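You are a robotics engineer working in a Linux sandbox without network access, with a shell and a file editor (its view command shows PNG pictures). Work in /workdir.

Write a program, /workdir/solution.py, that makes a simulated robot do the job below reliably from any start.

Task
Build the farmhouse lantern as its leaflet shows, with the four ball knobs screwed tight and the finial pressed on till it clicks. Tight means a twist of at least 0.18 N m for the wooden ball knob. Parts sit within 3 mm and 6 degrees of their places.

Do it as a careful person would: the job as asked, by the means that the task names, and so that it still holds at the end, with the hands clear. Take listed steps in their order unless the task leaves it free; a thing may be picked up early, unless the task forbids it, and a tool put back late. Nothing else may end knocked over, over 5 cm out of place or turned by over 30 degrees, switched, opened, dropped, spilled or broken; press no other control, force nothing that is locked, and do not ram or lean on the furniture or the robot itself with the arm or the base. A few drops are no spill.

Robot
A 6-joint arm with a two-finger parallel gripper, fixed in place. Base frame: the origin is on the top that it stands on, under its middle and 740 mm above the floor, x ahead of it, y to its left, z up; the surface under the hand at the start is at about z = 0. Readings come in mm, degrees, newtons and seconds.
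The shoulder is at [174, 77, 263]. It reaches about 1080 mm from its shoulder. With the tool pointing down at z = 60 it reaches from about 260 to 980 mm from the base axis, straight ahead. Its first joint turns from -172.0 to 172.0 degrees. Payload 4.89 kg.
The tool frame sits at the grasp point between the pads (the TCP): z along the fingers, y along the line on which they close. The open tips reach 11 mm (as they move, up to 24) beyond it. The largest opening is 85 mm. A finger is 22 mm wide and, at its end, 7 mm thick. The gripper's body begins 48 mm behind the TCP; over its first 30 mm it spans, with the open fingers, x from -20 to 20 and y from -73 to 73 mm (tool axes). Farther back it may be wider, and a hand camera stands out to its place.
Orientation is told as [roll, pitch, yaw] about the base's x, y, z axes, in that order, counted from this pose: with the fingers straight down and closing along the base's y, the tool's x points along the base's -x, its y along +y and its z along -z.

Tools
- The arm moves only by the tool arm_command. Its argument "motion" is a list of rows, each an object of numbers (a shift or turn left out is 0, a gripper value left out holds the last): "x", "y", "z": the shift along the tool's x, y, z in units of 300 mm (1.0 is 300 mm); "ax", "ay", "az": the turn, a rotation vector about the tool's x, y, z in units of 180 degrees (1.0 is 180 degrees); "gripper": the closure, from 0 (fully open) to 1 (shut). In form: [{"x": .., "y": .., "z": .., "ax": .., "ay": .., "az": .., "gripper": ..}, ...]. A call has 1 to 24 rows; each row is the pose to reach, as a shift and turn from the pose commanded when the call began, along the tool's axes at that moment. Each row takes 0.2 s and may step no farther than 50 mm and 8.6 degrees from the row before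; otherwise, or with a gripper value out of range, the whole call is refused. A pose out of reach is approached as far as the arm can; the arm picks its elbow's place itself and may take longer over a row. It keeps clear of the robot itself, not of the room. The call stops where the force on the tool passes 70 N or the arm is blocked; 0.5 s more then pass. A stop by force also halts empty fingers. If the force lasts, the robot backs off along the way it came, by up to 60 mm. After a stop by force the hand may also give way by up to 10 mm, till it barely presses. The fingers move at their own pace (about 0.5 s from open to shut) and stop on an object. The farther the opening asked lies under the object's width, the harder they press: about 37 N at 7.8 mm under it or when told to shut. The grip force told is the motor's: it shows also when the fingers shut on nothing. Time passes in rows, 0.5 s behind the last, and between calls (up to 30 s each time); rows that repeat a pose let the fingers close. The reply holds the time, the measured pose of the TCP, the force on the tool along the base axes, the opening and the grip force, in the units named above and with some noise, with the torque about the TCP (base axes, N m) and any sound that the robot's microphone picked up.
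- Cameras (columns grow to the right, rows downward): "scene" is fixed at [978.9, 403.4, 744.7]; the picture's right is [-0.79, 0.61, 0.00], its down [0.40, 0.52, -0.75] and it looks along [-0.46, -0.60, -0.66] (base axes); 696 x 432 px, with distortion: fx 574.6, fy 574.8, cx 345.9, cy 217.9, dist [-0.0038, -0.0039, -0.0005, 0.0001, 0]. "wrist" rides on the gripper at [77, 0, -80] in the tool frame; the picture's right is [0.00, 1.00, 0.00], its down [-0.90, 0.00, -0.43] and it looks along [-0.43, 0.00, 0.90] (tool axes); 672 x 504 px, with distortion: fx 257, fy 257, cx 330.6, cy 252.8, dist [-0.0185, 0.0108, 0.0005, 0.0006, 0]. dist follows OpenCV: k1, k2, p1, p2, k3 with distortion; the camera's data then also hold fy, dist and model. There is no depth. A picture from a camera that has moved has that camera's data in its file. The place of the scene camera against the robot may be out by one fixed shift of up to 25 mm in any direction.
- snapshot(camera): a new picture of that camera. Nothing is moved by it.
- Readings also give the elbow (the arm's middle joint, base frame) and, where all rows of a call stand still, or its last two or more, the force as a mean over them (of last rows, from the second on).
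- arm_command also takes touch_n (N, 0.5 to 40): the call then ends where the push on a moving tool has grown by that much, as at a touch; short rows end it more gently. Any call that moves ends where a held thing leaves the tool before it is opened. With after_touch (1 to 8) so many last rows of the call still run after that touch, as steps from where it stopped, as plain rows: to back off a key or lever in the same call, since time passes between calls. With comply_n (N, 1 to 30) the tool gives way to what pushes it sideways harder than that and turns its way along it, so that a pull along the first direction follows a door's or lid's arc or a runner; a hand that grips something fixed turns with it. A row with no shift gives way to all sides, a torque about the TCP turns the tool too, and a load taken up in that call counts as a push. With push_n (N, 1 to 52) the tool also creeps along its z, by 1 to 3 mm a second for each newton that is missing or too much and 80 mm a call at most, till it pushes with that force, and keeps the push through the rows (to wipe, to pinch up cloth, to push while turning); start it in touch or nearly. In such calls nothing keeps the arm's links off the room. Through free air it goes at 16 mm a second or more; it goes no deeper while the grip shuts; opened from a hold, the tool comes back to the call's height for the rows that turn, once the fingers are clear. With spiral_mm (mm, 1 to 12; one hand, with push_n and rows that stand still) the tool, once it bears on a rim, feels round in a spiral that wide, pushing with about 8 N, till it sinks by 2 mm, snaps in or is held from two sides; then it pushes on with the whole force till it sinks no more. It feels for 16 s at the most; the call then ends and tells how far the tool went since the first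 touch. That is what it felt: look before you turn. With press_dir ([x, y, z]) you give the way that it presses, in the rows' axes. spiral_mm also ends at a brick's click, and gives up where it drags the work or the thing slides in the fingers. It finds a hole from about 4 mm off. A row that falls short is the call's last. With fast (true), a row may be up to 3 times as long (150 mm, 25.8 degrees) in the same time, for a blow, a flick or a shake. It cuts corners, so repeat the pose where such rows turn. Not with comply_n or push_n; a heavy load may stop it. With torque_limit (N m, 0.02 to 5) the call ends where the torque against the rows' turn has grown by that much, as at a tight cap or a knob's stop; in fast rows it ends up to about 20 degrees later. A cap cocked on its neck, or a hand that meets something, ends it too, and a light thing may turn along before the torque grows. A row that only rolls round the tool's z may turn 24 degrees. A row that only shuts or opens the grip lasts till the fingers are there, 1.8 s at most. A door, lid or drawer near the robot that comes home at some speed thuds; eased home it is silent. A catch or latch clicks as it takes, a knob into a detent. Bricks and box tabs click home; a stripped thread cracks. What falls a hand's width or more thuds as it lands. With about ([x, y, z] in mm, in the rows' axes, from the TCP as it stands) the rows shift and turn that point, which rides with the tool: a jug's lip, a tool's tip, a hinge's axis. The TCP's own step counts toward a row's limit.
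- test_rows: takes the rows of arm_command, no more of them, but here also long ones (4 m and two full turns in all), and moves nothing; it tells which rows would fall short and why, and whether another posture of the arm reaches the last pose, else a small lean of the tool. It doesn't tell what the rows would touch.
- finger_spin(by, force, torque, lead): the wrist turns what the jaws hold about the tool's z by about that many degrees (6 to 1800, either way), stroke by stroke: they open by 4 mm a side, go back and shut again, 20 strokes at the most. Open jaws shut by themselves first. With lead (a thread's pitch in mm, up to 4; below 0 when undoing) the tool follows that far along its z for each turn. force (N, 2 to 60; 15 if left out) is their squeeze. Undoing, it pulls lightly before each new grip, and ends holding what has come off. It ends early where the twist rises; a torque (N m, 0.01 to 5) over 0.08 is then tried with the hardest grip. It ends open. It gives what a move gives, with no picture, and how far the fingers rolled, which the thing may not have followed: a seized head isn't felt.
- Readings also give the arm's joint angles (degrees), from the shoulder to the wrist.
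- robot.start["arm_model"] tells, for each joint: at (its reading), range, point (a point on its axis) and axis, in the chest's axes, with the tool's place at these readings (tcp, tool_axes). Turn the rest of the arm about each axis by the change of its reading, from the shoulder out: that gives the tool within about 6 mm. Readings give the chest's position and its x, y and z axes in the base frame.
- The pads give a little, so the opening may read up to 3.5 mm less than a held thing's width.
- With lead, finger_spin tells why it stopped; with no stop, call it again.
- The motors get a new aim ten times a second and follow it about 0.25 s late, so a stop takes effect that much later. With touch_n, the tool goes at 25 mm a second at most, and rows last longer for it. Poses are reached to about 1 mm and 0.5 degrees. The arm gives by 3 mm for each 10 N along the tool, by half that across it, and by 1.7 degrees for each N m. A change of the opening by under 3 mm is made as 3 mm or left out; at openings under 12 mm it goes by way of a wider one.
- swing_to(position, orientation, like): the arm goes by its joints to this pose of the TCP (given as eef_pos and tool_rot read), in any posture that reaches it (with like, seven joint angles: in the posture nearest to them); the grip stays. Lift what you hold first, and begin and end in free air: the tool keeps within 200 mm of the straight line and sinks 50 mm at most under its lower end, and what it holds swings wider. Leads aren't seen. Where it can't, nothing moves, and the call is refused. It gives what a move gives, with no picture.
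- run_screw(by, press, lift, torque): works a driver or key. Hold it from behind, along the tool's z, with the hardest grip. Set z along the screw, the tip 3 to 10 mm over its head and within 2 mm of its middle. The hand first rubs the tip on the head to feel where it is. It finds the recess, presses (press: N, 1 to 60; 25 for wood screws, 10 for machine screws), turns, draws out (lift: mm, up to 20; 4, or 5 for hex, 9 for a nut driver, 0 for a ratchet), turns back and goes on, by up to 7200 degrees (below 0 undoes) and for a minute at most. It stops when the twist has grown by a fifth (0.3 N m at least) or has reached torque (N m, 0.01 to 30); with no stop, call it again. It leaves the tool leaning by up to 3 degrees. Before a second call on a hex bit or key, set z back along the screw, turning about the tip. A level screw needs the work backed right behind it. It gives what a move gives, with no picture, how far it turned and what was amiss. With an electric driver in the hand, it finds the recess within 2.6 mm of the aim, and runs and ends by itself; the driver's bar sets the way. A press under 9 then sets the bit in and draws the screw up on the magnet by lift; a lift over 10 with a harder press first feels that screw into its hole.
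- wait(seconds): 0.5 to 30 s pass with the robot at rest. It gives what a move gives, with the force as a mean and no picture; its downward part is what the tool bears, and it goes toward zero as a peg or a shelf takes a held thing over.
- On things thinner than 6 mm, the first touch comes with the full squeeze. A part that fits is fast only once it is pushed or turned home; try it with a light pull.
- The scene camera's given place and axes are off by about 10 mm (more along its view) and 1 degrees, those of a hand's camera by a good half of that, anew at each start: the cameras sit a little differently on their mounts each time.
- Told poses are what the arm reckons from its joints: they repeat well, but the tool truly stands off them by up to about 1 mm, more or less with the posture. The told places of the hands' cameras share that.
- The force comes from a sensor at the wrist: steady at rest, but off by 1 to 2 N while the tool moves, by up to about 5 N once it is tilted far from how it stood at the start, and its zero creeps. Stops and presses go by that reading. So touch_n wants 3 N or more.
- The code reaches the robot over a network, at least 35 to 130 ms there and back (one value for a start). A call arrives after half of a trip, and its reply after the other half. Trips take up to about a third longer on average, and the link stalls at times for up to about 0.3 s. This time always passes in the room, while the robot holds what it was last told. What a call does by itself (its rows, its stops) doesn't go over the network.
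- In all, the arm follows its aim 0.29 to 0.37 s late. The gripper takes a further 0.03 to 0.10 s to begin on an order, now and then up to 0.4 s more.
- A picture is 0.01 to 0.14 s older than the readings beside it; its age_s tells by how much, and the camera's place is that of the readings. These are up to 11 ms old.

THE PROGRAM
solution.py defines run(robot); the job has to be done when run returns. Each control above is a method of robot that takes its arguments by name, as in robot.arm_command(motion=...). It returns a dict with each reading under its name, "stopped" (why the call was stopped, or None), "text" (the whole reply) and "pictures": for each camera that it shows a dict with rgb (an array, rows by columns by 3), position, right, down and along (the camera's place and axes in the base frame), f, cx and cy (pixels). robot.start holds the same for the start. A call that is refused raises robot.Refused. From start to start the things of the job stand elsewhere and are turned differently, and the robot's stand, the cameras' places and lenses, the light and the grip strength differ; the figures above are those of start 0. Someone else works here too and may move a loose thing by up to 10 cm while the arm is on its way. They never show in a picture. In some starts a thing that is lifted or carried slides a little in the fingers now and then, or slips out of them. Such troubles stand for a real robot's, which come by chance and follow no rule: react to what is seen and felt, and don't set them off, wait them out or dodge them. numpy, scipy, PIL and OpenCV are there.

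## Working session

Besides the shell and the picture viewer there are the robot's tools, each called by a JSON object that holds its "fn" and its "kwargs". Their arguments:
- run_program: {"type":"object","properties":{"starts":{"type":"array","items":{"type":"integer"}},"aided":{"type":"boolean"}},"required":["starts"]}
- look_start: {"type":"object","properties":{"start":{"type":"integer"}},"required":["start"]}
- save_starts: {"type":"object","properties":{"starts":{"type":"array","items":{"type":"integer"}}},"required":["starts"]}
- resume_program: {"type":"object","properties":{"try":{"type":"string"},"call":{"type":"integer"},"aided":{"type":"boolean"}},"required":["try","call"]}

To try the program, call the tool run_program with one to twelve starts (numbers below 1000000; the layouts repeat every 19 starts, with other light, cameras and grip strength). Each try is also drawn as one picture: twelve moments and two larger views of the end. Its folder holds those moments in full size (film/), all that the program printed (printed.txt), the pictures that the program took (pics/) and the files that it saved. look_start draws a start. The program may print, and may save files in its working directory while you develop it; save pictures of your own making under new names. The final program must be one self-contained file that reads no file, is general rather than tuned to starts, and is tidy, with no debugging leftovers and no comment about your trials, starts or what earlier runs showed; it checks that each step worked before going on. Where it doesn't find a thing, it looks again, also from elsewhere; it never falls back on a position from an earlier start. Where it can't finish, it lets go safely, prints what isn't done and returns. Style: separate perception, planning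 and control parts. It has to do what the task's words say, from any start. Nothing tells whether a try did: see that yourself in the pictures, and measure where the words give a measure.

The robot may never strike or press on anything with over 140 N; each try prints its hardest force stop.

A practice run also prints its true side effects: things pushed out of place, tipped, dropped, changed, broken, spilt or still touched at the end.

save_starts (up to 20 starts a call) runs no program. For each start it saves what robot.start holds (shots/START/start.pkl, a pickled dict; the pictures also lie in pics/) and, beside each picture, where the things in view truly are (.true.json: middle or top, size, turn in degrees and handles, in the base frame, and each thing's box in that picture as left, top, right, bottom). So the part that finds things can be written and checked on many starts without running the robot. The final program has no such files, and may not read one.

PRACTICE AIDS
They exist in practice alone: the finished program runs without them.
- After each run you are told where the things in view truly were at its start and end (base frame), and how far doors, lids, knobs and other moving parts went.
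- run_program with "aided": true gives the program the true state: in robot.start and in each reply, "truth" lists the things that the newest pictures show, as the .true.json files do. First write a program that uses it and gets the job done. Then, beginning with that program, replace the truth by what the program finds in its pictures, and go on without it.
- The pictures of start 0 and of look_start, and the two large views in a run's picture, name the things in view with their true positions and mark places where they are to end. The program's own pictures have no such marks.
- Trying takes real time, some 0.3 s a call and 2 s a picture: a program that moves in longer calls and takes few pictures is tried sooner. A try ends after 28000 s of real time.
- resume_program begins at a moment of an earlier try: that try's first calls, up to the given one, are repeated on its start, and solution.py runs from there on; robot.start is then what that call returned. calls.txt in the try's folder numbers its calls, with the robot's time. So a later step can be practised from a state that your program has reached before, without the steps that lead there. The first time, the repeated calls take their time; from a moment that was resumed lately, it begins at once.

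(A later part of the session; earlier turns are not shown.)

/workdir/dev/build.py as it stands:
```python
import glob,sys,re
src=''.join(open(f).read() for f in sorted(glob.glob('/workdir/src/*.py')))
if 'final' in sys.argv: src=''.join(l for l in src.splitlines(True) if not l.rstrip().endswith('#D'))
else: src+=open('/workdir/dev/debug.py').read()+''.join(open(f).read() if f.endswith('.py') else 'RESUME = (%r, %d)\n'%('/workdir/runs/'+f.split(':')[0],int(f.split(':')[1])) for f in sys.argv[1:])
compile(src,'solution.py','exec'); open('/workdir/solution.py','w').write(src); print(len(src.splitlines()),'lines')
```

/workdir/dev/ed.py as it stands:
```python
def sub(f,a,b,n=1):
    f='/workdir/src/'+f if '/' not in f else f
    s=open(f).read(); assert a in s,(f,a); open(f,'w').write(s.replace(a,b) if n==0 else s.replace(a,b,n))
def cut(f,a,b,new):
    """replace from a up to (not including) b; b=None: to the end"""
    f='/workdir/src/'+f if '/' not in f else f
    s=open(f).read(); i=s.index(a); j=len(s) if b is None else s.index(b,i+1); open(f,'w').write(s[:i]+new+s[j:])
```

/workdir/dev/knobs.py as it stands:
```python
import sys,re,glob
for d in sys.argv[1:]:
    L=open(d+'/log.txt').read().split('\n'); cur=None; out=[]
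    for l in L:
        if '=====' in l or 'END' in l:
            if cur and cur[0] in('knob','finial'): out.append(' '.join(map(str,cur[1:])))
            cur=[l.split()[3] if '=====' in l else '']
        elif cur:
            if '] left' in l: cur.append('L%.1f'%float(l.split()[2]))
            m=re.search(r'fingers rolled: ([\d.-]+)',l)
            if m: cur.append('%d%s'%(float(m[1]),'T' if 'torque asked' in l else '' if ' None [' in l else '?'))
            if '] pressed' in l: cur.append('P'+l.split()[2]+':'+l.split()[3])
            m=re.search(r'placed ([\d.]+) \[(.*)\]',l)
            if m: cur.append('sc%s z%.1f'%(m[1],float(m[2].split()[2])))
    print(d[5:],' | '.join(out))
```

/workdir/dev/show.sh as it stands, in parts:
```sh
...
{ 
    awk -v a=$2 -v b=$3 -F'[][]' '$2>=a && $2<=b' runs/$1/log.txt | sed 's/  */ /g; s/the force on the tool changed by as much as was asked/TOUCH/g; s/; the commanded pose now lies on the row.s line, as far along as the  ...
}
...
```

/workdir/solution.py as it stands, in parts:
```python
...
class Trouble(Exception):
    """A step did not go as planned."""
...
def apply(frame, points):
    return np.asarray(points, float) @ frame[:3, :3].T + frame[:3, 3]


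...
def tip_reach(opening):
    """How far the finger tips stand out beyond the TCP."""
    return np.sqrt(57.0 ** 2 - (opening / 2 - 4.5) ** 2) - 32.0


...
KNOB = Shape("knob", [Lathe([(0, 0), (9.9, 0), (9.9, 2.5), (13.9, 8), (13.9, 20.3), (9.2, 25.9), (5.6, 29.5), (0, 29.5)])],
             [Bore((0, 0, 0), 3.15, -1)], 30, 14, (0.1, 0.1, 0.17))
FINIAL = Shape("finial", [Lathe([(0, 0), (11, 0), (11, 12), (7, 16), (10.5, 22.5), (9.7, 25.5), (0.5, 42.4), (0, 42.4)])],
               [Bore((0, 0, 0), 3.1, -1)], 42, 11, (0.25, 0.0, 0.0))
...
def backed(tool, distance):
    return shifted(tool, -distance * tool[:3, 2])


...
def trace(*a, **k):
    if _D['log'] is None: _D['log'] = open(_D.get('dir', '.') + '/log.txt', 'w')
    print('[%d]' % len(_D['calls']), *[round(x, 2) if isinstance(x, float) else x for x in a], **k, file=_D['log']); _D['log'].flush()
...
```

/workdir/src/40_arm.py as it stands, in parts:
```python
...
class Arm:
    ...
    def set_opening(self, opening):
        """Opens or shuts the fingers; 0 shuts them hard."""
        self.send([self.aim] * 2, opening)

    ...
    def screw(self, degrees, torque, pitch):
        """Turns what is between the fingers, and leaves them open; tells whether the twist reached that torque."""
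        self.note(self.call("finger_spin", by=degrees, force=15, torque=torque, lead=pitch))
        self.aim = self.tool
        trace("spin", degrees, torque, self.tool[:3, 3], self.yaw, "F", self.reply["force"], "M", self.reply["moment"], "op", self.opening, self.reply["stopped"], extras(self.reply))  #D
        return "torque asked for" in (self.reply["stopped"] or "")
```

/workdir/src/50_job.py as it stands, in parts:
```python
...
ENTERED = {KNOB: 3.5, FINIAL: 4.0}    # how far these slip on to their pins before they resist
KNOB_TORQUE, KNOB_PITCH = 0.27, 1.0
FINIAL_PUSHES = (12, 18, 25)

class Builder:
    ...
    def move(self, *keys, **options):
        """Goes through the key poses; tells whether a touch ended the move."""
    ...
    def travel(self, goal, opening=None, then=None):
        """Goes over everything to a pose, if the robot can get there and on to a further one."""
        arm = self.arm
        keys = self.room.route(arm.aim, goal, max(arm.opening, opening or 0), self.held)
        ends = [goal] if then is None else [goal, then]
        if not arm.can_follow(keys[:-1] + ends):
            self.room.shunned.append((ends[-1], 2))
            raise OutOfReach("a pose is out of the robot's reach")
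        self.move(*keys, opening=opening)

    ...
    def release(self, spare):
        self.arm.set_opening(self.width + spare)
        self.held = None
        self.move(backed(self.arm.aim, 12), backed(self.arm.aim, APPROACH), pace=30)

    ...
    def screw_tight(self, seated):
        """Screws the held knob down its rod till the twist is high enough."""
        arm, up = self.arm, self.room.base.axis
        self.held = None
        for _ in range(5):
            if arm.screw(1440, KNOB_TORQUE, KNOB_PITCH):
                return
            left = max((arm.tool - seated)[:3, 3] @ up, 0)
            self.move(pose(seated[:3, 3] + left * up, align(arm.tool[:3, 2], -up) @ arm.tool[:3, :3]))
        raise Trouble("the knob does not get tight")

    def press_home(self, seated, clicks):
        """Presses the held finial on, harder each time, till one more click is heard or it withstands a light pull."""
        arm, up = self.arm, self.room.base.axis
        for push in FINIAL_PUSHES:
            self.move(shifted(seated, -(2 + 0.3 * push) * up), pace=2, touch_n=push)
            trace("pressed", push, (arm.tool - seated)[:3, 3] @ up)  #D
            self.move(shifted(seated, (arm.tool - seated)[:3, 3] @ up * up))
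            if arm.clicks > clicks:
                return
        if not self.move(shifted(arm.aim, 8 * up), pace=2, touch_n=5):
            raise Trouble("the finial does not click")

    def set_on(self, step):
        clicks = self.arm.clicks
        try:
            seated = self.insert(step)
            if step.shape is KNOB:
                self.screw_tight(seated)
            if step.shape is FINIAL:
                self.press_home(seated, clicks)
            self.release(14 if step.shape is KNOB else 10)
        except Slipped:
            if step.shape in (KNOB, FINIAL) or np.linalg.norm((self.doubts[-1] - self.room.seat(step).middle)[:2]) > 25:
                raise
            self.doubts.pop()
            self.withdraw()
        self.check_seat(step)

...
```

```bash
cd /workdir && grep "spin" runs/018_start12/log.txt | sed -n 7,10p | cut -c1-300; for s in 1 5 12; do grep -B8 -A6 "pressed 12" runs/018_start$s/log.txt | tail -n +5 | sed 's/  */ /g; s/the force on the tool changed by as much as was asked/TOUCH/g; s/; the commanded pose now lies on the row.s line, as far along as the tool got//' | cut -c1-210; echo; done; grep -A3 "pressed 25" runs/018_start1/log.txt | cut -c1-250
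```

```text
[179] plan spindle [ 265.1 -392.5   49.5] tilt 0.0 hd -0.0 sc 0.72 merit 14 lean 0 None
[182] pregrasp spindle [ 265.1 -392.5   49.5] tilt 0.0 hd -0.0 sc 0.72 -> spindle [ 265.1 -392.5   49.5] tilt 0.2 hd -0.0 sc 0.74
[197] ===== 7 spindle [-50.  50.  50.] clock 303.1
[203] examine spindle [ 371.9 -364.9   49.1] tilt 0.0 hd 0.0 sc 0.76 -> spindle [ 372.2 -364.8   49.3] tilt 0.0 hd 0.0 sc 0.61 2
[635] rows 22 None {} [ 428.7 -254.3 247.4] err [ 0.21 -0.16 0.4 0.1 0.1 -0. ] F [-0.9, 0.7, -0.4] op 21.6 None 
[636] rows 3 None {'touch_n': 5} [ 428.7 -254.2 244.4] err [ 0.12 0.19 3.84 -0.02 -0.21 0.24] F [0.5, -0.1, 0.7] op 21.6 stopped in row 3: TOUCH 
[636] left 1.84 rise 8.0 short 0 [0.23 0.17 1.84]
[637] rows 5 None {'touch_n': 12} [ 428.7 -254.2 244.2] err [ 0.11 0.19 7.24 -0.02 -0.21 0.24] F [0.6, -0.6, 0.5] op 21.6 stopped in row 4: TOUCH 
[637] pressed 12 1.64
[638] rows 3 None {} [ 428.8 -254.3 244.3] err [ 0.22 0.08 0.1 -0.02 0.29 -0.27] F [0.4, -0.7, -0.1] op 21.6 None 
[639] rows 6 None {'touch_n': 18} [ 428.7 -254.8 241.3] err [ 0.11 -0.41 6.14 -0.12 0.19 -0.17] F [-2.1, 1.6, 15.7] op 21.6 None 
[639] pressed 18 -1.26
[640] rows 3 None {} [ 428.3 -254.3 241.7] err [-0.28 0.09 0.4 -0.12 0.19 -0.17] F [2.9, -2.5, -0.3] op 21.6 None 
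[641] rows 6 None {'touch_n': 25} [ 428.6 -254.5 239.6] err [ 0.01 -0.1 6.54 -0.12 0.19 -0.17] F [-0.9, 2.2, 16.4] op 21.6 None ['heard: snap']
[641] pressed 25 -2.96

[600] rows 22 None {} [ 429.2 -253.8 249.4] err [-0.1 -0.29 0.4 -0.04 0.14 -0. ] F [-1.6, -1.0, -0.5] op 22.0 None 
[601] rows 3 None {'touch_n': 5} [ 429. -253.9 246.3] err [-0.06 -0.35 4.18 -0.14 0.02 -0.19] F [-1.6, -1.7, 0.6] op 22.0 stopped in row 3: TOUCH 
[601] left 2.18 rise 8.0 short 0 [-0.09 -0.45 2.18]
[602] rows 5 None {'touch_n': 12} [ 429. -254. 246.2] err [-0.05 -0.42 7.68 -0.05 -0.03 -0.19] F [-1.9, -1.3, 1.4] op 22.0 stopped in row 5: TOUCH 
[602] pressed 12 2.08
[603] rows 3 None {} [ 429. -254. 246.2] err [-0.07 -0.48 0. -0.14 0.02 -0.19] F [-1.4, -1.3, 0.9] op 22.0 None 
[604] rows 6 None {'touch_n': 18} [ 428.6 -254. 244. ] err [-0.44 -0.41 7.28 -0.14 0.02 -0.19] F [-1.8, -1.0, -0.2] op 22.0 stopped in row 6: TOUCH ['heard: snap']
[604] pressed 18 -0.12
[605] rows 3 None {} [ 428.7 -253.9 244. ] err [-0.37 -0.36 0.01 -0.22 0.07 -0.29] F [-3.3, -3.6, -0.5] op 22.0 None 
[606] rows 2 32.0 {} [ 429.2 -253.4 243.9] err [ 0.13 0.14 -0.09 -0.22 0.07 -0.29] F [-1.5, -0.9, 0.2] op 32.9 None 
[607] rows 5 None {} [ 429.3 -253.1 313.8] err [ 0.02 0.18 -0.19 -0.22 0.07 -0.29] F [-1.3, -1.0, -0.7] op 32.9 None 

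[648] rows 22 None {} [420.8 -87.3 244.8] err [-0.33 0.01 0.39 -0. -0.1 0.01] F [0.4, 1.6, 0.5] op 22.0 None 
[649] rows 3 None {'touch_n': 5} [420.8 -87.2 242.1] err [-0.21 0.4 3.74 -0.17 -0.03 -0.21] F [0.3, -0.1, 1.2] op 22.0 stopped in row 3: TOUCH 
[649] left 1.76 rise 8.0 short 0 [-0.11 0.12 1.76]
[650] rows 5 None {'touch_n': 12} [420.8 -87.1 240.8] err [-0.25 0.75 6.03 -0.07 -0.03 -0.21] F [0.4, 0.5, -1.7] op 22.0 stopped in row 5: TOUCH ['heard: snap']
[650] pressed 12 0.47
[651] rows 3 None {} [420.8 -87.1 240.8] err [-0.18 0.33 -0.03 -0.07 -0.03 -0.21] F [-0.6, 1.1, -2.8] op 22.0 None 
[652] rows 2 32.0 {} [421.3 -88.1 241.7] err [ 0.32 -0.67 0.87 -0.07 -0.03 -0.21] F [0.0, -0.3, 0.3] op 32.8 None 
[653] rows 5 None {} [420.1 -81.7 311.8] err [-0.01 -0.05 1.22 -0.07 -0.03 -0.21] F [0.5, -0.1, -0.1] op 32.8 None 
[654] placed 0.74 [-0.2 -0. 0.13] 2.03
[655] rows 4 None {} [420. -81.5 379.6] err [-0.11 0.16 0.51 -0.03 -0.02 -0.11] F [0.3, 0.2, 0.0] op 32.8 None 
[655] END real 1891.21 cpu 79.18

[641] pressed 25 -2.96
[642] rows 3 None {} [ 428.6 -254.5  239.6] err [ 0.02 -0.11  0.   -0.12  0.19 -0.17] F [0.7, -1.2, 2.6] op 21.6 None 
[643] rows 2 31.6 {} [ 428.5 -254.3  239.3] err [-0.09  0.12 -0.3  -0.06  0.09 -0.08] F [0.9, -0.9, -0.2] op 31.7 None 
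[644] rows 5 None {} [ 428.5 -252.8  309.3] err [-0.21  0.34 -0.29 -0.06  0.09 -0.08] F [0.7, -0.8, -1.1] op 31.7 None 
```

```bash
cd /workdir && grep "\] spin " runs/018_start12/log.txt | sed -n 7,10p | cut -c1-330; grep -h "\] spin .*torque asked" runs/018_*/log.txt | sed 's/  */ /g' | cut -c1-120
```

```text
[546] spin 1440 0.27 [ 402.6 -156.8  213. ] -190.6 F [-0.2, 0.2, 0.2] M [-0.02, -0.05, 0.0] op 41.5 None ['fingers rolled: 1000.0', 'strokes: 7']
[548] spin 1440 0.27 [ 402.3 -156.4  212.1] -190.24 F [0.1, 0.1, 0.2] M [0.01, 0.0, -0.01] op 41.5 None ['fingers rolled: 900.0', 'strokes: 6']
[550] spin 1440 0.27 [ 403.7 -157.7  210.8] -174.37 F [-0.1, 0.0, -0.1] M [0.01, -0.02, -0.01] op 41.5 it turns too hard, or the strokes slip, at about 0.26 N m ['fingers rolled: 359.0', 'strokes: 6']
[552] spin 1440 0.27 [ 403.1 -159.   209.4] -57.11 F [-0.3, 0.4, 0.1] M [-0.05, -0.04, -0.01] op 42.0 the twist at the wrist rose to the torque asked for ['fingers rolled: 382.0', 'strokes: 7']
[426] spin 1440 0.27 [ 480.2 -204.3 206.5] -37.8 F [0.4, 0.5, -0.4] M [-0.09, 0.09, -0.01] op 41.6 the twist at the wris
[457] spin 1440 0.27 [ 380.1 -202.5 206.3] -154.9 F [-0.1, 0.3, -0.4] M [-0.06, 0.0, -0.02] op 42.0 the twist at the wri
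[488] spin 1440 0.27 [ 378.2 -304.1 208.5] 40.3 F [0.4, -0.1, -1.1] M [0.01, 0.09, 0.0] op 41.6 the twist at the wrist r
[591] spin 1440 0.27 [ 479.3 -304.9 207.2] -66.4 F [0.1, 0.0, -0.2] M [-0.01, 0.03, 0.0] op 41.6 the twist at the wrist 
[466] spin 1440 0.27 [439.5 -24. 198.8] -130.96 F [0.1, 0.1, 0.2] M [0.0, 0.01, 0.01] op 41.5 the twist at the wrist ros
[497] spin 1440 0.27 [352. -73.4 200.9] -100.5 F [-0.4, 0.3, 0.3] M [-0.02, -0.07, 0.0] op 41.5 the twist at the wrist r
[552] spin 1440 0.27 [ 403.1 -159. 209.4] -57.11 F [-0.3, 0.4, 0.1] M [-0.05, -0.04, -0.01] op 42.0 the twist at the wri
[605] spin 1440 0.27 [ 489.9 -109. 206.8] -31.41 F [0.0, -0.1, 0.5] M [0.03, -0.01, -0.02] op 42.0 the twist at the wris
[461] spin 1440 0.27 [ 479.3 -204.6 207.2] -66.2 F [-1.0, -0.8, -1.1] M [0.13, -0.13, -0.01] op 41.6 the twist at the wr
[494] spin 1440 0.27 [ 378.5 -203.3 207. ] -99.5 F [-1.1, -1.0, -0.4] M [0.15, -0.14, -0.01] op 42.0 the twist at the wr
[525] spin 1440 0.27 [ 378.4 -304. 207. ] -94.4 F [-1.2, -0.8, -0.4] M [0.14, -0.17, -0.01] op 42.0 the twist at the wri
[556] spin 1440 0.27 [ 479.6 -304.9 207.3] -54.01 F [-1.2, -0.7, -0.1] M [0.11, -0.19, 0.0] op 41.6 the twist at the wri
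[450] spin 1440 0.27 [454.6 -62.3 202.2] -72.12 F [-0.4, 0.0, 1.3] M [0.01, -0.07, -0.02] op 41.4 the twist at the wrist
```

```bash
cd /workdir && cat > /tmp/e.py <<'E'
exec(open('/workdir/dev/ed.py').read())
sub('40_arm.py','''tells whether the twist reached that torque."""''','''gives the twist at which it stopped, or 0."""''')
sub('40_arm.py','''        return "torque asked for" in (self.reply["stopped"] or "")''','''        reason = self.reply["stopped"] or ""
        told = re.search(r"at about ([\\d.]+) N m", reason)
        return torque if "torque asked for" in reason else float(told[1]) if told else 0.0''')
sub('50_job.py','''KNOB_TORQUE, KNOB_PITCH = 0.27, 1.0
FINIAL_PUSHES = (12, 18, 25)''','''KNOB_TORQUE, KNOB_TIGHT, KNOB_PITCH = 0.26, 0.22, 1.0     # N m asked for, N m accepted, mm a turn
FINIAL_PUSHES = (15, 22, 30, 38)
CONE_WIDTH, CONE_HEIGHT = 12.0, 32.3  # where the finger tips bear on the finial to press it on''')
sub('50_job.py','''if arm.screw(1440, KNOB_TORQUE, KNOB_PITCH):''','''if arm.screw(1440, KNOB_TORQUE, KNOB_PITCH) >= KNOB_TIGHT:''')
cut('50_job.py','    def press_home','    def set_on','''    def press_home(self, seated, clicks):
        """Lets the finial go and presses on its cone, harder each time, till one more click is heard."""
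        arm, foot = self.arm, seated @ self.held.pose
        tool = backed(seated, apply(inv(foot), seated[:3, 3])[2] * -1 + CONE_HEIGHT + tip_reach(CONE_WIDTH))
        self.release(10)
        self.move(backed(tool, 25), opening=CONE_WIDTH)
        for push in FINIAL_PUSHES:
            if arm.clicks == clicks:
                self.move(backed(tool, 7))
                self.move(backed(tool, -3 - 0.4 * push), pace=2, touch_n=push)
                trace("pressed", push, (inv(tool) @ arm.tool)[:3, 3])  #D
        self.move(backed(tool, 20), backed(tool, 45))
        arm.set_opening(40)
        if arm.clicks == clicks:
            raise Trouble("the finial does not click")

''')
sub('50_job.py','''apply(inv(foot), seated[:3, 3])[2] * -1 + CONE_HEIGHT + tip_reach(CONE_WIDTH))''','''CONE_HEIGHT + tip_reach(CONE_WIDTH) - inv(self.held.pose)[2, 3])''')
sub('50_job.py','''        arm, foot = self.arm, seated @ self.held.pose
''','''        arm = self.arm
''')
sub('50_job.py','''            if step.shape is FINIAL:
                self.press_home(seated, clicks)
            self.release(14 if step.shape is KNOB else 10)
''','''            if step.shape is FINIAL:
                self.press_home(seated, clicks)
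            else:
                self.release(14 if step.shape is KNOB else 10)
''')
E
python /tmp/e.py && python dev/build.py && grep -n "def press_home" -A18 solution.py
```

```text
1999 lines
1858:    def press_home(self, seated, clicks):
1859-        """Lets the finial go and presses on its cone, harder each time, till one more click is heard."""
1860-        arm = self.arm
1861-        tool = backed(seated, CONE_HEIGHT + tip_reach(CONE_WIDTH) - inv(self.held.pose)[2, 3])
1862-        self.release(10)
1863-        self.move(backed(tool, 25), opening=CONE_WIDTH)
1864-        for push in FINIAL_PUSHES:
1865-            if arm.clicks == clicks:
1866-                self.move(backed(tool, 7))
1867-                self.move(backed(tool, -3 - 0.4 * push), pace=2, touch_n=push)
1868-                trace("pressed", push, (inv(tool) @ arm.tool)[:3, 3])  #D
1869-        self.move(backed(tool, 20), backed(tool, 45))
1870-        arm.set_opening(40)
1871-        if arm.clicks == clicks:
1872-            raise Trouble("the finial does not click")
1873-
1874-    def set_on(self, step):
1875-        clicks = self.arm.clicks
1876-        try:
```

{"fn": "run_program", "kwargs": {"starts": [19,30,34,35,21,22,37,36]}}

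```text
start 19: the program ran to its end; ended at 1755 s after 1152 calls; force stops 0; side effects: none; picture: runs/021_start19/film.png
truly, at the start (base frame, mm): slate lantern base middle [479.0, -76.0, 94.0], turned 58.0 degrees; candle cup middle [508.0, -412.0, 20.0], turned 176.0 degrees; flameless candle middle [517.0, -325.0, 51.0], turned 79.0 degrees; lantern rail middle [273.0, -157.0, 16.0], turned -178.0 degrees; lantern rail middle [654.0, -97.0, 14.0], turned 131.0 degrees; lantern rail middle [273.0, -214.0, 16.0], turned -179.0 degrees; lantern rail middle [797.0, -130.0, 16.0], turned -34.0 degrees; white spindle middle [297.0, -357.0, 49.0], turned -62.0 degrees; white spindle middle [676.0, -453.0, 49.0], turned -10.0 degrees; white spindle middle [225.0, -419.0, 49.0], turned 126.0 degrees; white spindle middle [571.0, -433.0, 49.0], turned -51.0 degrees; lantern rail middle [285.0, -258.0, 16.0], turned 175.0 degrees; lantern rail middle [643.0, -270.0, 16.0], turned 176.0 degrees; lantern rail middle [78.0, -277.0, 16.0], turned -153.0 degrees; lantern rail middle [643.0, -327.0, 16.0], turned 175.0 degrees; lantern roof middle [106.0, -432.0, 37.0], turned 109.0 degrees
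truly, at the end (base frame, mm): slate lantern base middle [478.0, -71.0, 94.0], turned 59.0 degrees; candle cup middle [478.0, -73.0, 38.0], turned 175.0 degrees; flameless candle middle [478.0, -70.0, 81.0], turned 108.0 degrees; lantern rail middle [452.0, -111.0, 144.0], turned 149.0 degrees; lantern rail middle [436.0, -48.0, 32.0], turned 59.0 degrees; lantern rail middle [435.0, -41.0, 154.0], turned -122.0 degrees; lantern rail middle [503.0, -30.0, 46.0], turned -32.0 degrees; white spindle middle [461.0, -1.0, 91.0], turned -63.0 degrees; white spindle middle [409.0, -87.0, 95.0], turned -12.0 degrees; white spindle middle [494.0, -139.0, 98.0], turned 125.0 degrees; white spindle middle [546.0, -54.0, 94.0], turned -53.0 degrees; lantern rail middle [503.0, -25.0, 139.0], turned 149.0 degrees; lantern rail middle [521.0, -99.0, 35.0], turned -121.0 degrees; lantern rail middle [520.0, -93.0, 157.0], turned -121.0 degrees; lantern rail middle [452.0, -115.0, 50.0], turned -31.0 degrees; lantern roof middle [477.0, -64.0, 190.0], turned 149.0 degrees
Stopped because the knob does not go on. Not done: knob, knob, knob, knob, finial.

start 30: the program ran to its end; ended at 2743 s after 1674 calls; force stops 1, the hardest at 70 N; side effects: lantern candle on the floor; picture: runs/021_start30/film.png
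truly, at the start (base frame, mm): slate lantern base middle [381.0, -251.0, 98.0], turned -179.0 degrees; candle cup middle [454.0, -445.0, 20.0], turned 95.0 degrees; flameless candle middle [318.0, -421.0, 51.0], turned 137.0 degrees; lantern rail middle [269.0, -83.0, 12.0], turned 128.0 degrees; lantern rail middle [543.0, -177.0, 16.0], turned 24.0 degrees; lantern rail middle [174.0, -118.0, 15.0], turned -91.0 degrees; lantern rail middle [723.0, -139.0, 16.0], turned -107.0 degrees; white spindle middle [449.0, -360.0, 49.0], turned 165.0 degrees; white spindle middle [393.0, -402.0, 49.0], turned -76.0 degrees; white spindle middle [100.0, -515.0, 12.0], turned -1.0 degrees; white spindle middle [584.0, -412.0, 49.0], turned -179.0 degrees; lantern rail middle [197.0, -283.0, 16.0], turned -179.0 degrees; lantern rail middle [567.0, -277.0, 16.0], turned 177.0 degrees; lantern rail middle [198.0, -464.0, 16.0], turned -179.0 degrees; lantern rail middle [568.0, -334.0, 16.0], turned 176.0 degrees; lantern roof middle [44.0, -330.0, 37.0], turned -178.0 degrees
truly, at the end (base frame, mm): slate lantern base middle [379.0, -75.0, 107.0], turned 179.0 degrees; candle cup middle [379.0, -124.0, 81.0], turned 97.0 degrees; lantern rail middle [381.0, 3.0, 90.0], turned 179.0 degrees; lantern rail middle [329.0, -114.0, 85.0], turned 89.0 degrees; lantern rail middle [380.0, -42.0, 179.0], turned 179.0 degrees; lantern rail middle [430.0, -33.0, 129.0], turned -91.0 degrees; white spindle middle [330.0, -50.0, 62.0], turned 172.0 degrees; white spindle middle [430.0, -52.0, 63.0], turned -62.0 degrees; white spindle middle [429.0, -98.0, 152.0], turned -23.0 degrees; white spindle middle [329.0, -96.0, 151.0], turned 180.0 degrees; lantern rail middle [379.0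, -105.0, 34.0], turned 179.0 degrees; lantern rail middle [378.0, -151.0, 124.0], turned 179.0 degrees; lantern rail middle [429.0, -117.0, 86.0], turned -91.0 degrees; lantern rail middle [330.0, -31.0, 128.0], turned 89.0 degrees; lantern roof middle [381.0, 12.0, 151.0], turned 179.0 degrees; wooden ball knob middle [431.0, 29.0, 104.0], turned -135.0 degrees
Stopped because the lantern was not found. Not done: finial.

start 34: the program ran to its end; ended at 2967 s after 1847 calls; force stops 0; side effects: none; picture: runs/021_start34/film.png
truly, at the start (base frame, mm): slate lantern base middle [431.0, -89.0, 94.0], turned 88.0 degrees; candle cup middle [474.0, -402.0, 20.0], turned 166.0 degrees; flameless candle middle [389.0, -415.0, 51.0], turned 180.0 degrees; lantern rail middle [243.0, -127.0, 15.0], turned -87.0 degrees; lantern rail middle [702.0, -124.0, 12.0], turned 180.0 degrees; lantern rail middle [250.0, -231.0, 16.0], turned -179.0 degrees; lantern rail middle [620.0, -233.0, 16.0], turned 177.0 degrees; white spindle middle [597.0, -400.0, 49.0], turned 3.0 degrees; white spindle middle [689.0, -442.0, 49.0], turned -55.0 degrees; white spindle middle [56.0, -429.0, 49.0], turned 16.0 degrees; white spindle middle [412.0, -320.0, 49.0], turned -26.0 degrees; lantern rail middle [250.0, -288.0, 16.0], turned 180.0 degrees; lantern rail middle [641.0, -287.0, 16.0], turned -173.0 degrees; lantern rail middle [250.0, -345.0, 16.0], turned 179.0 degrees; lantern rail middle [620.0, -347.0, 16.0], turned 175.0 degrees; lantern roof middle [85.0, -333.0, 37.0], turned -178.0 degrees
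truly, at the end (base frame, mm): slate lantern base middle [431.0, -86.0, 94.0], turned 89.0 degrees; candle cup middle [431.0, -90.0, 38.0], turned -160.0 degrees; flameless candle middle [431.0, -87.0, 81.0], turned 175.0 degrees; lantern rail middle [481.0, -82.0, 156.0], turned -91.0 degrees; lantern rail middle [433.0, -32.0, 138.0], turned 179.0 degrees; lantern rail middle [430.0, -139.0, 52.0], turned 178.0 degrees; white spindle middle [480.0, -136.0, 99.0], turned -56.0 degrees; white spindle middle [483.0, -37.0, 91.0], turned -117.0 degrees; lantern rail middle [381.0, -88.0, 34.0], turned -91.0 degrees; lantern rail middle [433.0, -39.0, 44.0], turned 179.0 degrees; lantern rail middle [481.0, -91.0, 34.0], turned -91.0 degrees; lantern rail middle [430.0, -132.0, 145.0], turned 179.0 degrees; lantern roof middle [432.0, -78.0, 190.0], turned 179.0 degrees; wooden ball knob middle [382.0, -28.0, 182.0], turned 107.0 degrees; wooden ball knob middle [480.0, -130.0, 189.0], turned 62.0 degrees; wooden ball knob middle [482.0, -30.0, 182.0], turned 48.0 degrees
Stopped because no finial was found. Not done: finial.

start 35: the program ran to its end; ended at 2019 s after 1086 calls; force stops 0; side effects: none; picture: runs/021_start35/film.png
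truly, at the start (base frame, mm): slate lantern base middle [429.0, -255.0, 98.0], turned -180.0 degrees; candle cup middle [474.0, -410.0, 20.0], turned -180.0 degrees; flameless candle middle [357.0, -448.0, 51.0], turned 2.0 degrees; lantern rail middle [244.0, -170.0, 16.0], turned -178.0 degrees; lantern rail middle [575.0, -159.0, 16.0], turned 141.0 degrees; lantern rail middle [290.0, -115.0, 12.0], turned 179.0 degrees; lantern rail middle [757.0, -113.0, 14.0], turned -88.0 degrees; white spindle middle [345.0, -379.0, 49.0], turned 36.0 degrees; white spindle middle [586.0, -426.0, 49.0], turned 139.0 degrees; white spindle middle [246.0, -426.0, 49.0], turned 68.0 degrees; white spindle middle [415.0, -444.0, 49.0], turned -12.0 degrees; lantern rail middle [244.0, -284.0, 16.0], turned -180.0 degrees; lantern rail middle [614.0, -283.0, 16.0], turned 176.0 degrees; lantern rail middle [244.0, -341.0, 16.0], turned 179.0 degrees; lantern rail middle [614.0, -340.0, 16.0], turned 175.0 degrees; lantern roof middle [59.0, -396.0, 37.0], turned 164.0 degrees
truly, at the end (base frame, mm): slate lantern base middle [424.0, -250.0, 98.0], turned 178.0 degrees; candle cup middle [424.0, -250.0, 42.0], turned 178.0 degrees; flameless candle middle [423.0, -249.0, 85.0], turned 14.0 degrees; lantern rail middle [473.0, -251.0, 52.0], turned -92.0 degrees; lantern rail middle [374.0, -249.0, 66.0], turned 88.0 degrees; lantern rail middle [290.0, -115.0, 12.0], turned 179.0 degrees; lantern rail middle [374.0, -249.0, 80.0], turned -91.0 degrees; white spindle middle [474.0, -201.0, 99.0], turned 42.0 degrees; white spindle middle [586.0, -426.0, 49.0], turned 139.0 degrees; white spindle middle [627.0, -271.0, 49.0], turned 71.0 degrees; white spindle middle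 [252.0, -370.0, 49.0], turned -4.0 degrees; lantern rail middle [422.0, -300.0, 38.0], turned 179.0 degrees; lantern rail middle [425.0, -200.0, 38.0], turned 179.0 degrees; lantern rail middle [374.0, -249.0, 94.0], turned 89.0 degrees; lantern rail middle [374.0, -248.0, 52.0], turned 88.0 degrees; lantern roof middle [59.0, -396.0, 37.0], turned 164.0 degrees
Stopped because the spindle does not go on. Not done: spindle, spindle, spindle, rail, rail, rail, rail, roof, knob, knob, knob, knob, finial.

start 21: the program ran to its end; ended at 2747 s after 1694 calls; force stops 1, the hardest at 70 N; side effects: none; picture: runs/021_start21/film.png
truly, at the start (base frame, mm): slate lantern base middle [417.0, -205.0, 98.0], turned -70.0 degrees; candle cup middle [466.0, -437.0, 20.0], turned -4.0 degrees; flameless candle middle [435.0, -359.0, 51.0], turned 79.0 degrees; lantern rail middle [244.0, -170.0, 16.0], turned -178.0 degrees; lantern rail middle [646.0, -148.0, 16.0], turned 42.0 degrees; lantern rail middle [244.0, -227.0, 16.0], turned -179.0 degrees; lantern rail middle [614.0, -227.0, 16.0], turned 177.0 degrees; white spindle middle [313.0, -403.0, 49.0], turned 13.0 degrees; white spindle middle [679.0, -420.0, 49.0], turned -152.0 degrees; white spindle middle [236.0, -456.0, 49.0], turned 154.0 degrees; white spindle middle [587.0, -455.0, 49.0], turned -20.0 degrees; lantern rail middle [244.0, -284.0, 16.0], turned -180.0 degrees; lantern rail middle [614.0, -284.0, 16.0], turned 176.0 degrees; lantern rail middle [244.0, -341.0, 16.0], turned 179.0 degrees; lantern rail middle [614.0, -341.0, 16.0], turned 175.0 degrees; lantern roof middle [26.0, -400.0, 37.0], turned 83.0 degrees
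truly, at the end (base frame, mm): slate lantern base middle [430.0, -10.0, 89.0], turned -27.0 degrees; candle cup middle [430.0, -9.0, 33.0], turned 47.0 degrees; flameless candle middle [300.0, 42.0, 31.0], turned 29.0 degrees; lantern rail middle [475.0, -32.0, 151.0], turned -117.0 degrees; lantern rail middle [408.0, -55.0, 137.0], turned -27.0 degrees; lantern rail middle [386.0, 13.0, 151.0], turned -117.0 degrees; lantern rail middle [453.0, 35.0, 137.0], turned 153.0 degrees; white spindle middle [408.0, 57.0, 90.0], turned 61.0 degrees; white spindle middle [452.0, -78.0, 90.0], turned -103.0 degrees; white spindle middle [498.0, 12.0, 90.0], turned 28.0 degrees; lantern rail middle [475.0, -33.0, 29.0], turned -117.0 degrees; lantern rail middle [386.0, 13.0, 29.0], turned -117.0 degrees; lantern rail middle [408.0, -54.0, 43.0], turned -27.0 degrees; lantern rail middle [453.0, 35.0, 43.0], turned 153.0 degrees; lantern roof middle [431.0, -9.0, 186.0], turned 153.0 degrees; wooden ball knob middle [452.0, -77.0, 181.0], turned 102.0 degrees
Stopped because no finial was found. Not done: finial.

start 22: the program ran to its end; ended at 2662 s after 1549 calls; force stops 0; side effects: none; picture: runs/021_start22/film.png
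truly, at the start (base frame, mm): slate lantern base middle [457.0, -186.0, 98.0], turned -93.0 degrees; candle cup middle [496.0, -403.0, 20.0], turned -73.0 degrees; flameless candle middle [385.0, -410.0, 51.0], turned -180.0 degrees; lantern rail middle [275.0, -113.0, 7.0], turned -4.0 degrees; lantern rail middle [614.0, -229.0, 16.0], turned -93.0 degrees; lantern rail middle [264.0, -195.0, 16.0], turned -143.0 degrees; lantern rail middle [604.0, -34.0, 7.0], turned 176.0 degrees; white spindle middle [320.0, -417.0, 49.0], turned 8.0 degrees; white spindle middle [604.0, -396.0, 49.0], turned 69.0 degrees; white spindle middle [138.0, -299.0, 49.0], turned 129.0 degrees; white spindle middle [633.0, -462.0, 49.0], turned -17.0 degrees; lantern rail middle [245.0, -284.0, 16.0], turned -180.0 degrees; lantern rail middle [419.0, -316.0, 16.0], turned 11.0 degrees; lantern rail middle [245.0, -341.0, 16.0], turned 179.0 degrees; lantern rail middle [690.0, -375.0, 16.0], turned -85.0 degrees; lantern roof middle [53.0, -421.0, 37.0], turned -157.0 degrees
truly, at the end (base frame, mm): slate lantern base middle [457.0, -186.0, 98.0], turned -94.0 degrees; candle cup middle [457.0, -187.0, 42.0], turned -77.0 degrees; flameless candle middle [457.0, -187.0, 85.0], turned -168.0 degrees; lantern rail middle [506.0, -190.0, 160.0], turned 86.0 degrees; lantern rail middle [407.0, -183.0, 38.0], turned -94.0 degrees; lantern rail middle [460.0, -136.0, 146.0], turned 176.0 degrees; lantern rail middle [461.0, -137.0, 52.0], turned 175.0 degrees; white spindle middle [503.0, -240.0, 99.0], turned 3.0 degrees; white spindle middle [410.0, -133.0, 99.0], turned 64.0 degrees; white spindle middle [510.0, -141.0, 99.0], turned -21.0 degrees; lantern rail middle [453.0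, -236.0, 52.0], turned 176.0 degrees; lantern rail middle [453.0, -236.0, 146.0], turned 176.0 degrees; lantern rail middle [507.0, -190.0, 38.0], turned -94.0 degrees; lantern roof middle [457.0, -187.0, 195.0], turned 176.0 degrees; wooden ball knob middle [410.0, -133.0, 190.0], turned -146.0 degrees; wooden ball knob middle [403.0, -232.0, 190.0], turned 60.0 degrees
Stopped because no finial was found. Not done: finial.

start 37: the program ran to its end; ended at 1065 s after 799 calls; force stops 0; side effects: none; picture: runs/021_start37/film.png
truly, at the start (base frame, mm): slate lantern base middle [429.0, -255.0, 98.0], turned -180.0 degrees; candle cup middle [486.0, -415.0, 20.0], turned 65.0 degrees; flameless candle middle [391.0, -383.0, 51.0], turned 134.0 degrees; lantern rail middle [265.0, -107.0, 14.0], turned 86.0 degrees; lantern rail middle [614.0, -169.0, 16.0], turned 178.0 degrees; lantern rail middle [244.0, -227.0, 16.0], turned -179.0 degrees; lantern rail middle [611.0, -92.0, 7.0], turned 13.0 degrees; white spindle middle [294.0, -420.0, 49.0], turned -180.0 degrees; white spindle middle [680.0, -396.0, 49.0], turned 110.0 degrees; white spindle middle [236.0, -461.0, 49.0], turned 68.0 degrees; white spindle middle [619.0, -443.0, 49.0], turned -46.0 degrees; lantern rail middle [244.0, -284.0, 16.0], turned -180.0 degrees; lantern rail middle [614.0, -283.0, 16.0], turned 176.0 degrees; lantern rail middle [244.0, -341.0, 16.0], turned 179.0 degrees; lantern rail middle [614.0, -340.0, 16.0], turned 175.0 degrees; lantern roof middle [51.0, -396.0, 37.0], turned 18.0 degrees
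truly, at the end (base frame, mm): slate lantern base middle [429.0, -255.0, 98.0], turned -180.0 degrees; candle cup middle [429.0, -255.0, 42.0], turned 50.0 degrees; flameless candle middle [429.0, -254.0, 85.0], turned 116.0 degrees; lantern rail middle [379.0, -255.0, 122.0], turned 90.0 degrees; lantern rail middle [379.0, -254.0, 52.0], turned 90.0 degrees; lantern rail middle [379.0, -255.0, 108.0], turned -89.0 degrees; lantern rail middle [379.0, -255.0, 94.0], turned 90.0 degrees; white spindle middle [294.0, -420.0, 49.0], turned -180.0 degrees; white spindle middle [680.0, -396.0, 49.0], turned 110.0 degrees; white spindle middle [236.0, -461.0, 49.0], turned 68.0 degrees; white spindle middle [619.0, -443.0, 49.0], turned -46.0 degrees; lantern rail middle [429.0, -204.0, 38.0], turned 180.0 degrees; lantern rail middle [429.0, -305.0, 38.0], turned -180.0 degrees; lantern rail middle [379.0, -254.0, 80.0], turned 90.0 degrees; lantern rail middle [379.0, -254.0, 66.0], turned 90.0 degrees; lantern roof middle [51.0, -396.0, 37.0], turned 18.0 degrees
Stopped because no rail was found. Not done: rail, rail, spindle, spindle, spindle, spindle, rail, rail, rail, rail, roof, knob, knob, knob, knob, finial.

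start 36: the program ran to its end; ended at 3232 s after 1974 calls; force stops 0; side effects: none; picture: runs/021_start36/film.png
truly, at the start (base frame, mm): slate lantern base middle [484.0, -142.0, 97.0], turned 113.0 degrees; candle cup middle [502.0, -443.0, 20.0], turned -180.0 degrees; flameless candle middle [433.0, -320.0, 51.0], turned -91.0 degrees; lantern rail middle [294.0, -170.0, 16.0], turned -178.0 degrees; lantern rail middle [658.0, -2.0, 7.0], turned 39.0 degrees; lantern rail middle [294.0, -227.0, 16.0], turned -179.0 degrees; lantern rail middle [664.0, -226.0, 16.0], turned 177.0 degrees; white spindle middle [488.0, -282.0, 49.0], turned 141.0 degrees; white spindle middle [550.0, -301.0, 49.0], turned 46.0 degrees; white spindle middle [213.0, -458.0, 49.0], turned 8.0 degrees; white spindle middle [684.0, -442.0, 49.0], turned -89.0 degrees; lantern rail middle [294.0, -284.0, 16.0], turned -180.0 degrees; lantern rail middle [664.0, -283.0, 16.0], turned 176.0 degrees; lantern rail middle [305.0, -429.0, 16.0], turned 29.0 degrees; lantern rail middle [664.0, -340.0, 16.0], turned 175.0 degrees; lantern roof middle [69.0, -342.0, 37.0], turned -165.0 degrees
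truly, at the end (base frame, mm): slate lantern base middle [487.0, -137.0, 96.0], turned 110.0 degrees; candle cup middle [487.0, -139.0, 41.0], turned -175.0 degrees; flameless candle middle [487.0, -137.0, 83.0], turned -116.0 degrees; lantern rail middle [504.0, -180.0, 161.0], turned -160.0 degrees; lantern rail middle [470.0, -93.0, 34.0], turned -160.0 degrees; white spindle middle [517.0, -73.0, 94.0], turned 132.0 degrees; white spindle middle [551.0, -167.0, 99.0], turned -2.0 degrees; lantern rail middle [534.0, -122.0, 50.0], turned 110.0 degrees; lantern rail middle [504.0, -187.0, 39.0], turned -160.0 degrees; lantern rail middle [470.0, -87.0, 156.0], turned 20.0 degrees; lantern rail middle [534.0, -118.0, 143.0], turned 110.0 degrees; lantern roof middle [487.0, -131.0, 193.0], turned -160.0 degrees; wooden ball knob middle [457.0, -196.0, 191.0], turned -167.0 degrees; wooden ball knob middle [517.0, -68.0, 185.0], turned -68.0 degrees; wooden ball knob middle [423.0, -103.0, 187.0], turned -85.0 degrees; wooden ball knob middle [551.0, -162.0, 190.0], turned -75.0 degrees
Stopped because no finial was found. Not done: finial.
```

```bash
cd /workdir
for s in 19 30 34 35 21 22 37 36; do echo == $s; grep "TROUBLE\|END\|Traceback" runs/021_start$s/log.txt | cut -c1-120 | sed 's/TROUBLE the//' | tr '\n' ';'; echo; done; python dev/knobs.py runs/021_*
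```

```text
== 19
[363]  rail was missed;[402]  rail was missed;[435] TROUBLE a pose is out of the robot's reach;[457] TROUBLE a pose is out of the robot's reach;[594]  knob does not get tight;[669]  knob does not go on;[748]  knob does not go on;[827]  knob does not go on;[906]  knob does not go on;[985]  knob does not go on;[1064]  knob does not go on;[1143]  knob does not go on;[1152] END real 1494.74 cpu 197.51;
== 30
[825]  rail was missed;[1184]  arm was stopped: stopped in row 3: the held thing left the tool; the commanded pose is now the measur;[1201]  arm was stopped: stopped in row 8: the arm was blocked (forearm on something outside); the commanded ;[1220]  arm was stopped: stopped in row 8: the arm was blocked (forearm on something outside); the commanded ;[1370] TROUBLE no finial was found;[1519] TROUBLE no finial was found;[1647]  arm was stopped: stopped in row 5: the force on the tool passed its limit at 70 N (the readings are f;[1661]  lantern was not found;[1673]  lantern was not found;[1674] END real 1949.33 cpu 288.27;
== 34
[288]  spindle slipped out of the fingers;[781]  arm was stopped: stopped in row 3: the held thing left the tool; the commanded pose is now the measure;[926] TROUBLE no finial was found;[1091] TROUBLE no finial was found;[1242] TROUBLE no finial was found;[1388] TROUBLE no finial was found;[1536] TROUBLE no finial was found;[1698] TROUBLE no finial was found;[1844] TROUBLE no finial was found;[1847] END real 2055.32 cpu 231.75;
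== 35
[170]  rail is not on its seat;[229]  rail is not on its seat;[288]  rail is not on its seat;[480]  spindle does not go on;[513]  spindle slipped out of the fingers;[633]  spindle does not go on;[647]  spindle slipped out of the fingers;[771]  spindle does not go on;[852]  hand has no room to set the spindle on;[961]  spindle does not go on;[1078]  spindle does not go on;[1086] END real 1744.41 cpu 156.79;
== 21
[356]  rail was missed;[658]  arm was stopped: stopped in row 3: the held thing left the tool; the commanded pose is now the measure;[803] TROUBLE no finial was found;[949] TROUBLE no finial was found;[1096] TROUBLE no finial was found;[1246] TROUBLE no finial was found;[1397] TROUBLE no finial was found;[1544] TROUBLE no finial was found;[1691] TROUBLE no finial was found;[1694] END real 1962.72 cpu 254.33;
== 22
[340]  rail slipped out of the fingers;[597]  finial slipped out of the fingers;[651]  arm was stopped: stopped in row 3: the held thing left the tool; the commanded pose is now the measure;[810] TROUBLE no finial was found;[958] TROUBLE no finial was found;[1099]  arm was stopped: stopped in row 3: the held thing left the tool; the commanded pose is now the measur;[1250] TROUBLE no finial was found;[1398] TROUBLE no finial was found;[1546] TROUBLE no finial was found;[1549] END real 1805.72 cpu 207.11;
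== 37
[174]  rail is not on its seat;[233]  rail is not on its seat;[292]  rail is not on its seat;[351]  rail is not on its seat;[412]  rail is not on its seat;[494]  rail is not on its seat;[642] TROUBLE no rail was found;[796] TROUBLE no rail was found;[799] END real 866.7 cpu 191.65;
== 36
[288]  rail was missed;[735] TROUBLE no knob was found;[918]  arm was stopped: stopped in row 3: the held thing left the tool; the commanded pose is now the measure;[1062] TROUBLE no finial was found;[1210] TROUBLE no finial was found;[1361] TROUBLE no finial was found;[1509] TROUBLE no finial was found;[1658] TROUBLE no finial was found;[1823] TROUBLE no finial was found;[1971] TROUBLE no finial was found;[1974] END real 2155.73 cpu 241.41;
021_start19 L12.8 L12.6 L13.0 L12.5 L12.5 L11.9 L6.4 1072? 0? 0? 0? 0? L17.6 L17.4 L18.4 L18.6 L18.3 L18.4 L19.0 L19.0 L19.1 L19.1 L19.0 L18.9 L17.0 L16.4 L18.7 L18.6 L17.8 L18.0 L17.1 L17.1 L17.0 L17.0 L14.9 L14.5 L24.6 L18.9 L20.4 L20.3 L14.6 L14.5 L13.9 L13.7 L13.4 L13.1 L12.6 L12.6 L15.3 L15.3 L16.3 L16.0 L10.2 L9.9 L11.3 L11.0 L15.1 L13.4 L14.3 L13.0 L16.5 L16.5 L18.7 L18.6 L18.0 L17.7 L17.1 L16.7 L16.6 L16.6 L16.9 L16.3 L24.2 L23.3 L22.0 L21.0 L20.5 L20.4 L19.8 L19.7 L19.0 L18.6 L18.3 L18.4 L25.0 L22.3 L22.6 L22.7 L21.3 L21.0 L19.5 L19.6 L18.5 L18.5 L17.7 L17.7
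021_start21 L6.5 1140 900 145T sc0.88 z0.1 | L6.0 910 900 390T sc0.87 z-0.6 | L6.2 1010 900 281T sc0.78 z-0.3 | L6.5 1060 900 234T sc0.76 z-0.1 | L2.0 P15:[-0.33
021_start22 L6.2 1060 900 232T sc0.87 z-0.9 | L5.8 980 900 308T sc0.74 z0.0 | L5.8 1030 900 298T sc0.77 z-0.2 | L6.5 980 900 308T sc0.88 z-0.5 | L7.0 L1.6 P15:[0.76 L1.4 P15:[0.64
021_start30 L6.0 1130 900 127T sc0.88 z-0.1 | L5.5 900 900 380T sc0.87 z-0.9 | L11.4 L10.8 L11.7 L11.4 L6.1 1020 900 370T sc0.73 z-0.9 | L6.5 1050 900 225T sc0.77 z-0.1 | L1.6 P15:[-0.51
021_start34 L7.1 1210 900 79T sc0.88 z-1.4 | L6.9 970 900 303T sc0.78 z-1.0 | L6.2 1020 900 256T sc0.76 z-0.4 | L11.9 L11.7 L11.4 L11.3 L11.5 L11.1 L11.1 L6.8 950 900 380T sc0.64 z-0.7 | L5.7 L0.7 P15:[-0.29
021_start35 
021_start36 L7.1 1130 900 127T sc0.76 z-1.0 | L6.9 1050 900 226T sc0.84 z0.4 | L7.3 1140 900 127T sc0.73 z-0.4 | L6.6 1070 900 200T sc0.69 z0.5 | L2.2 P15:[0.47
021_start37 
```

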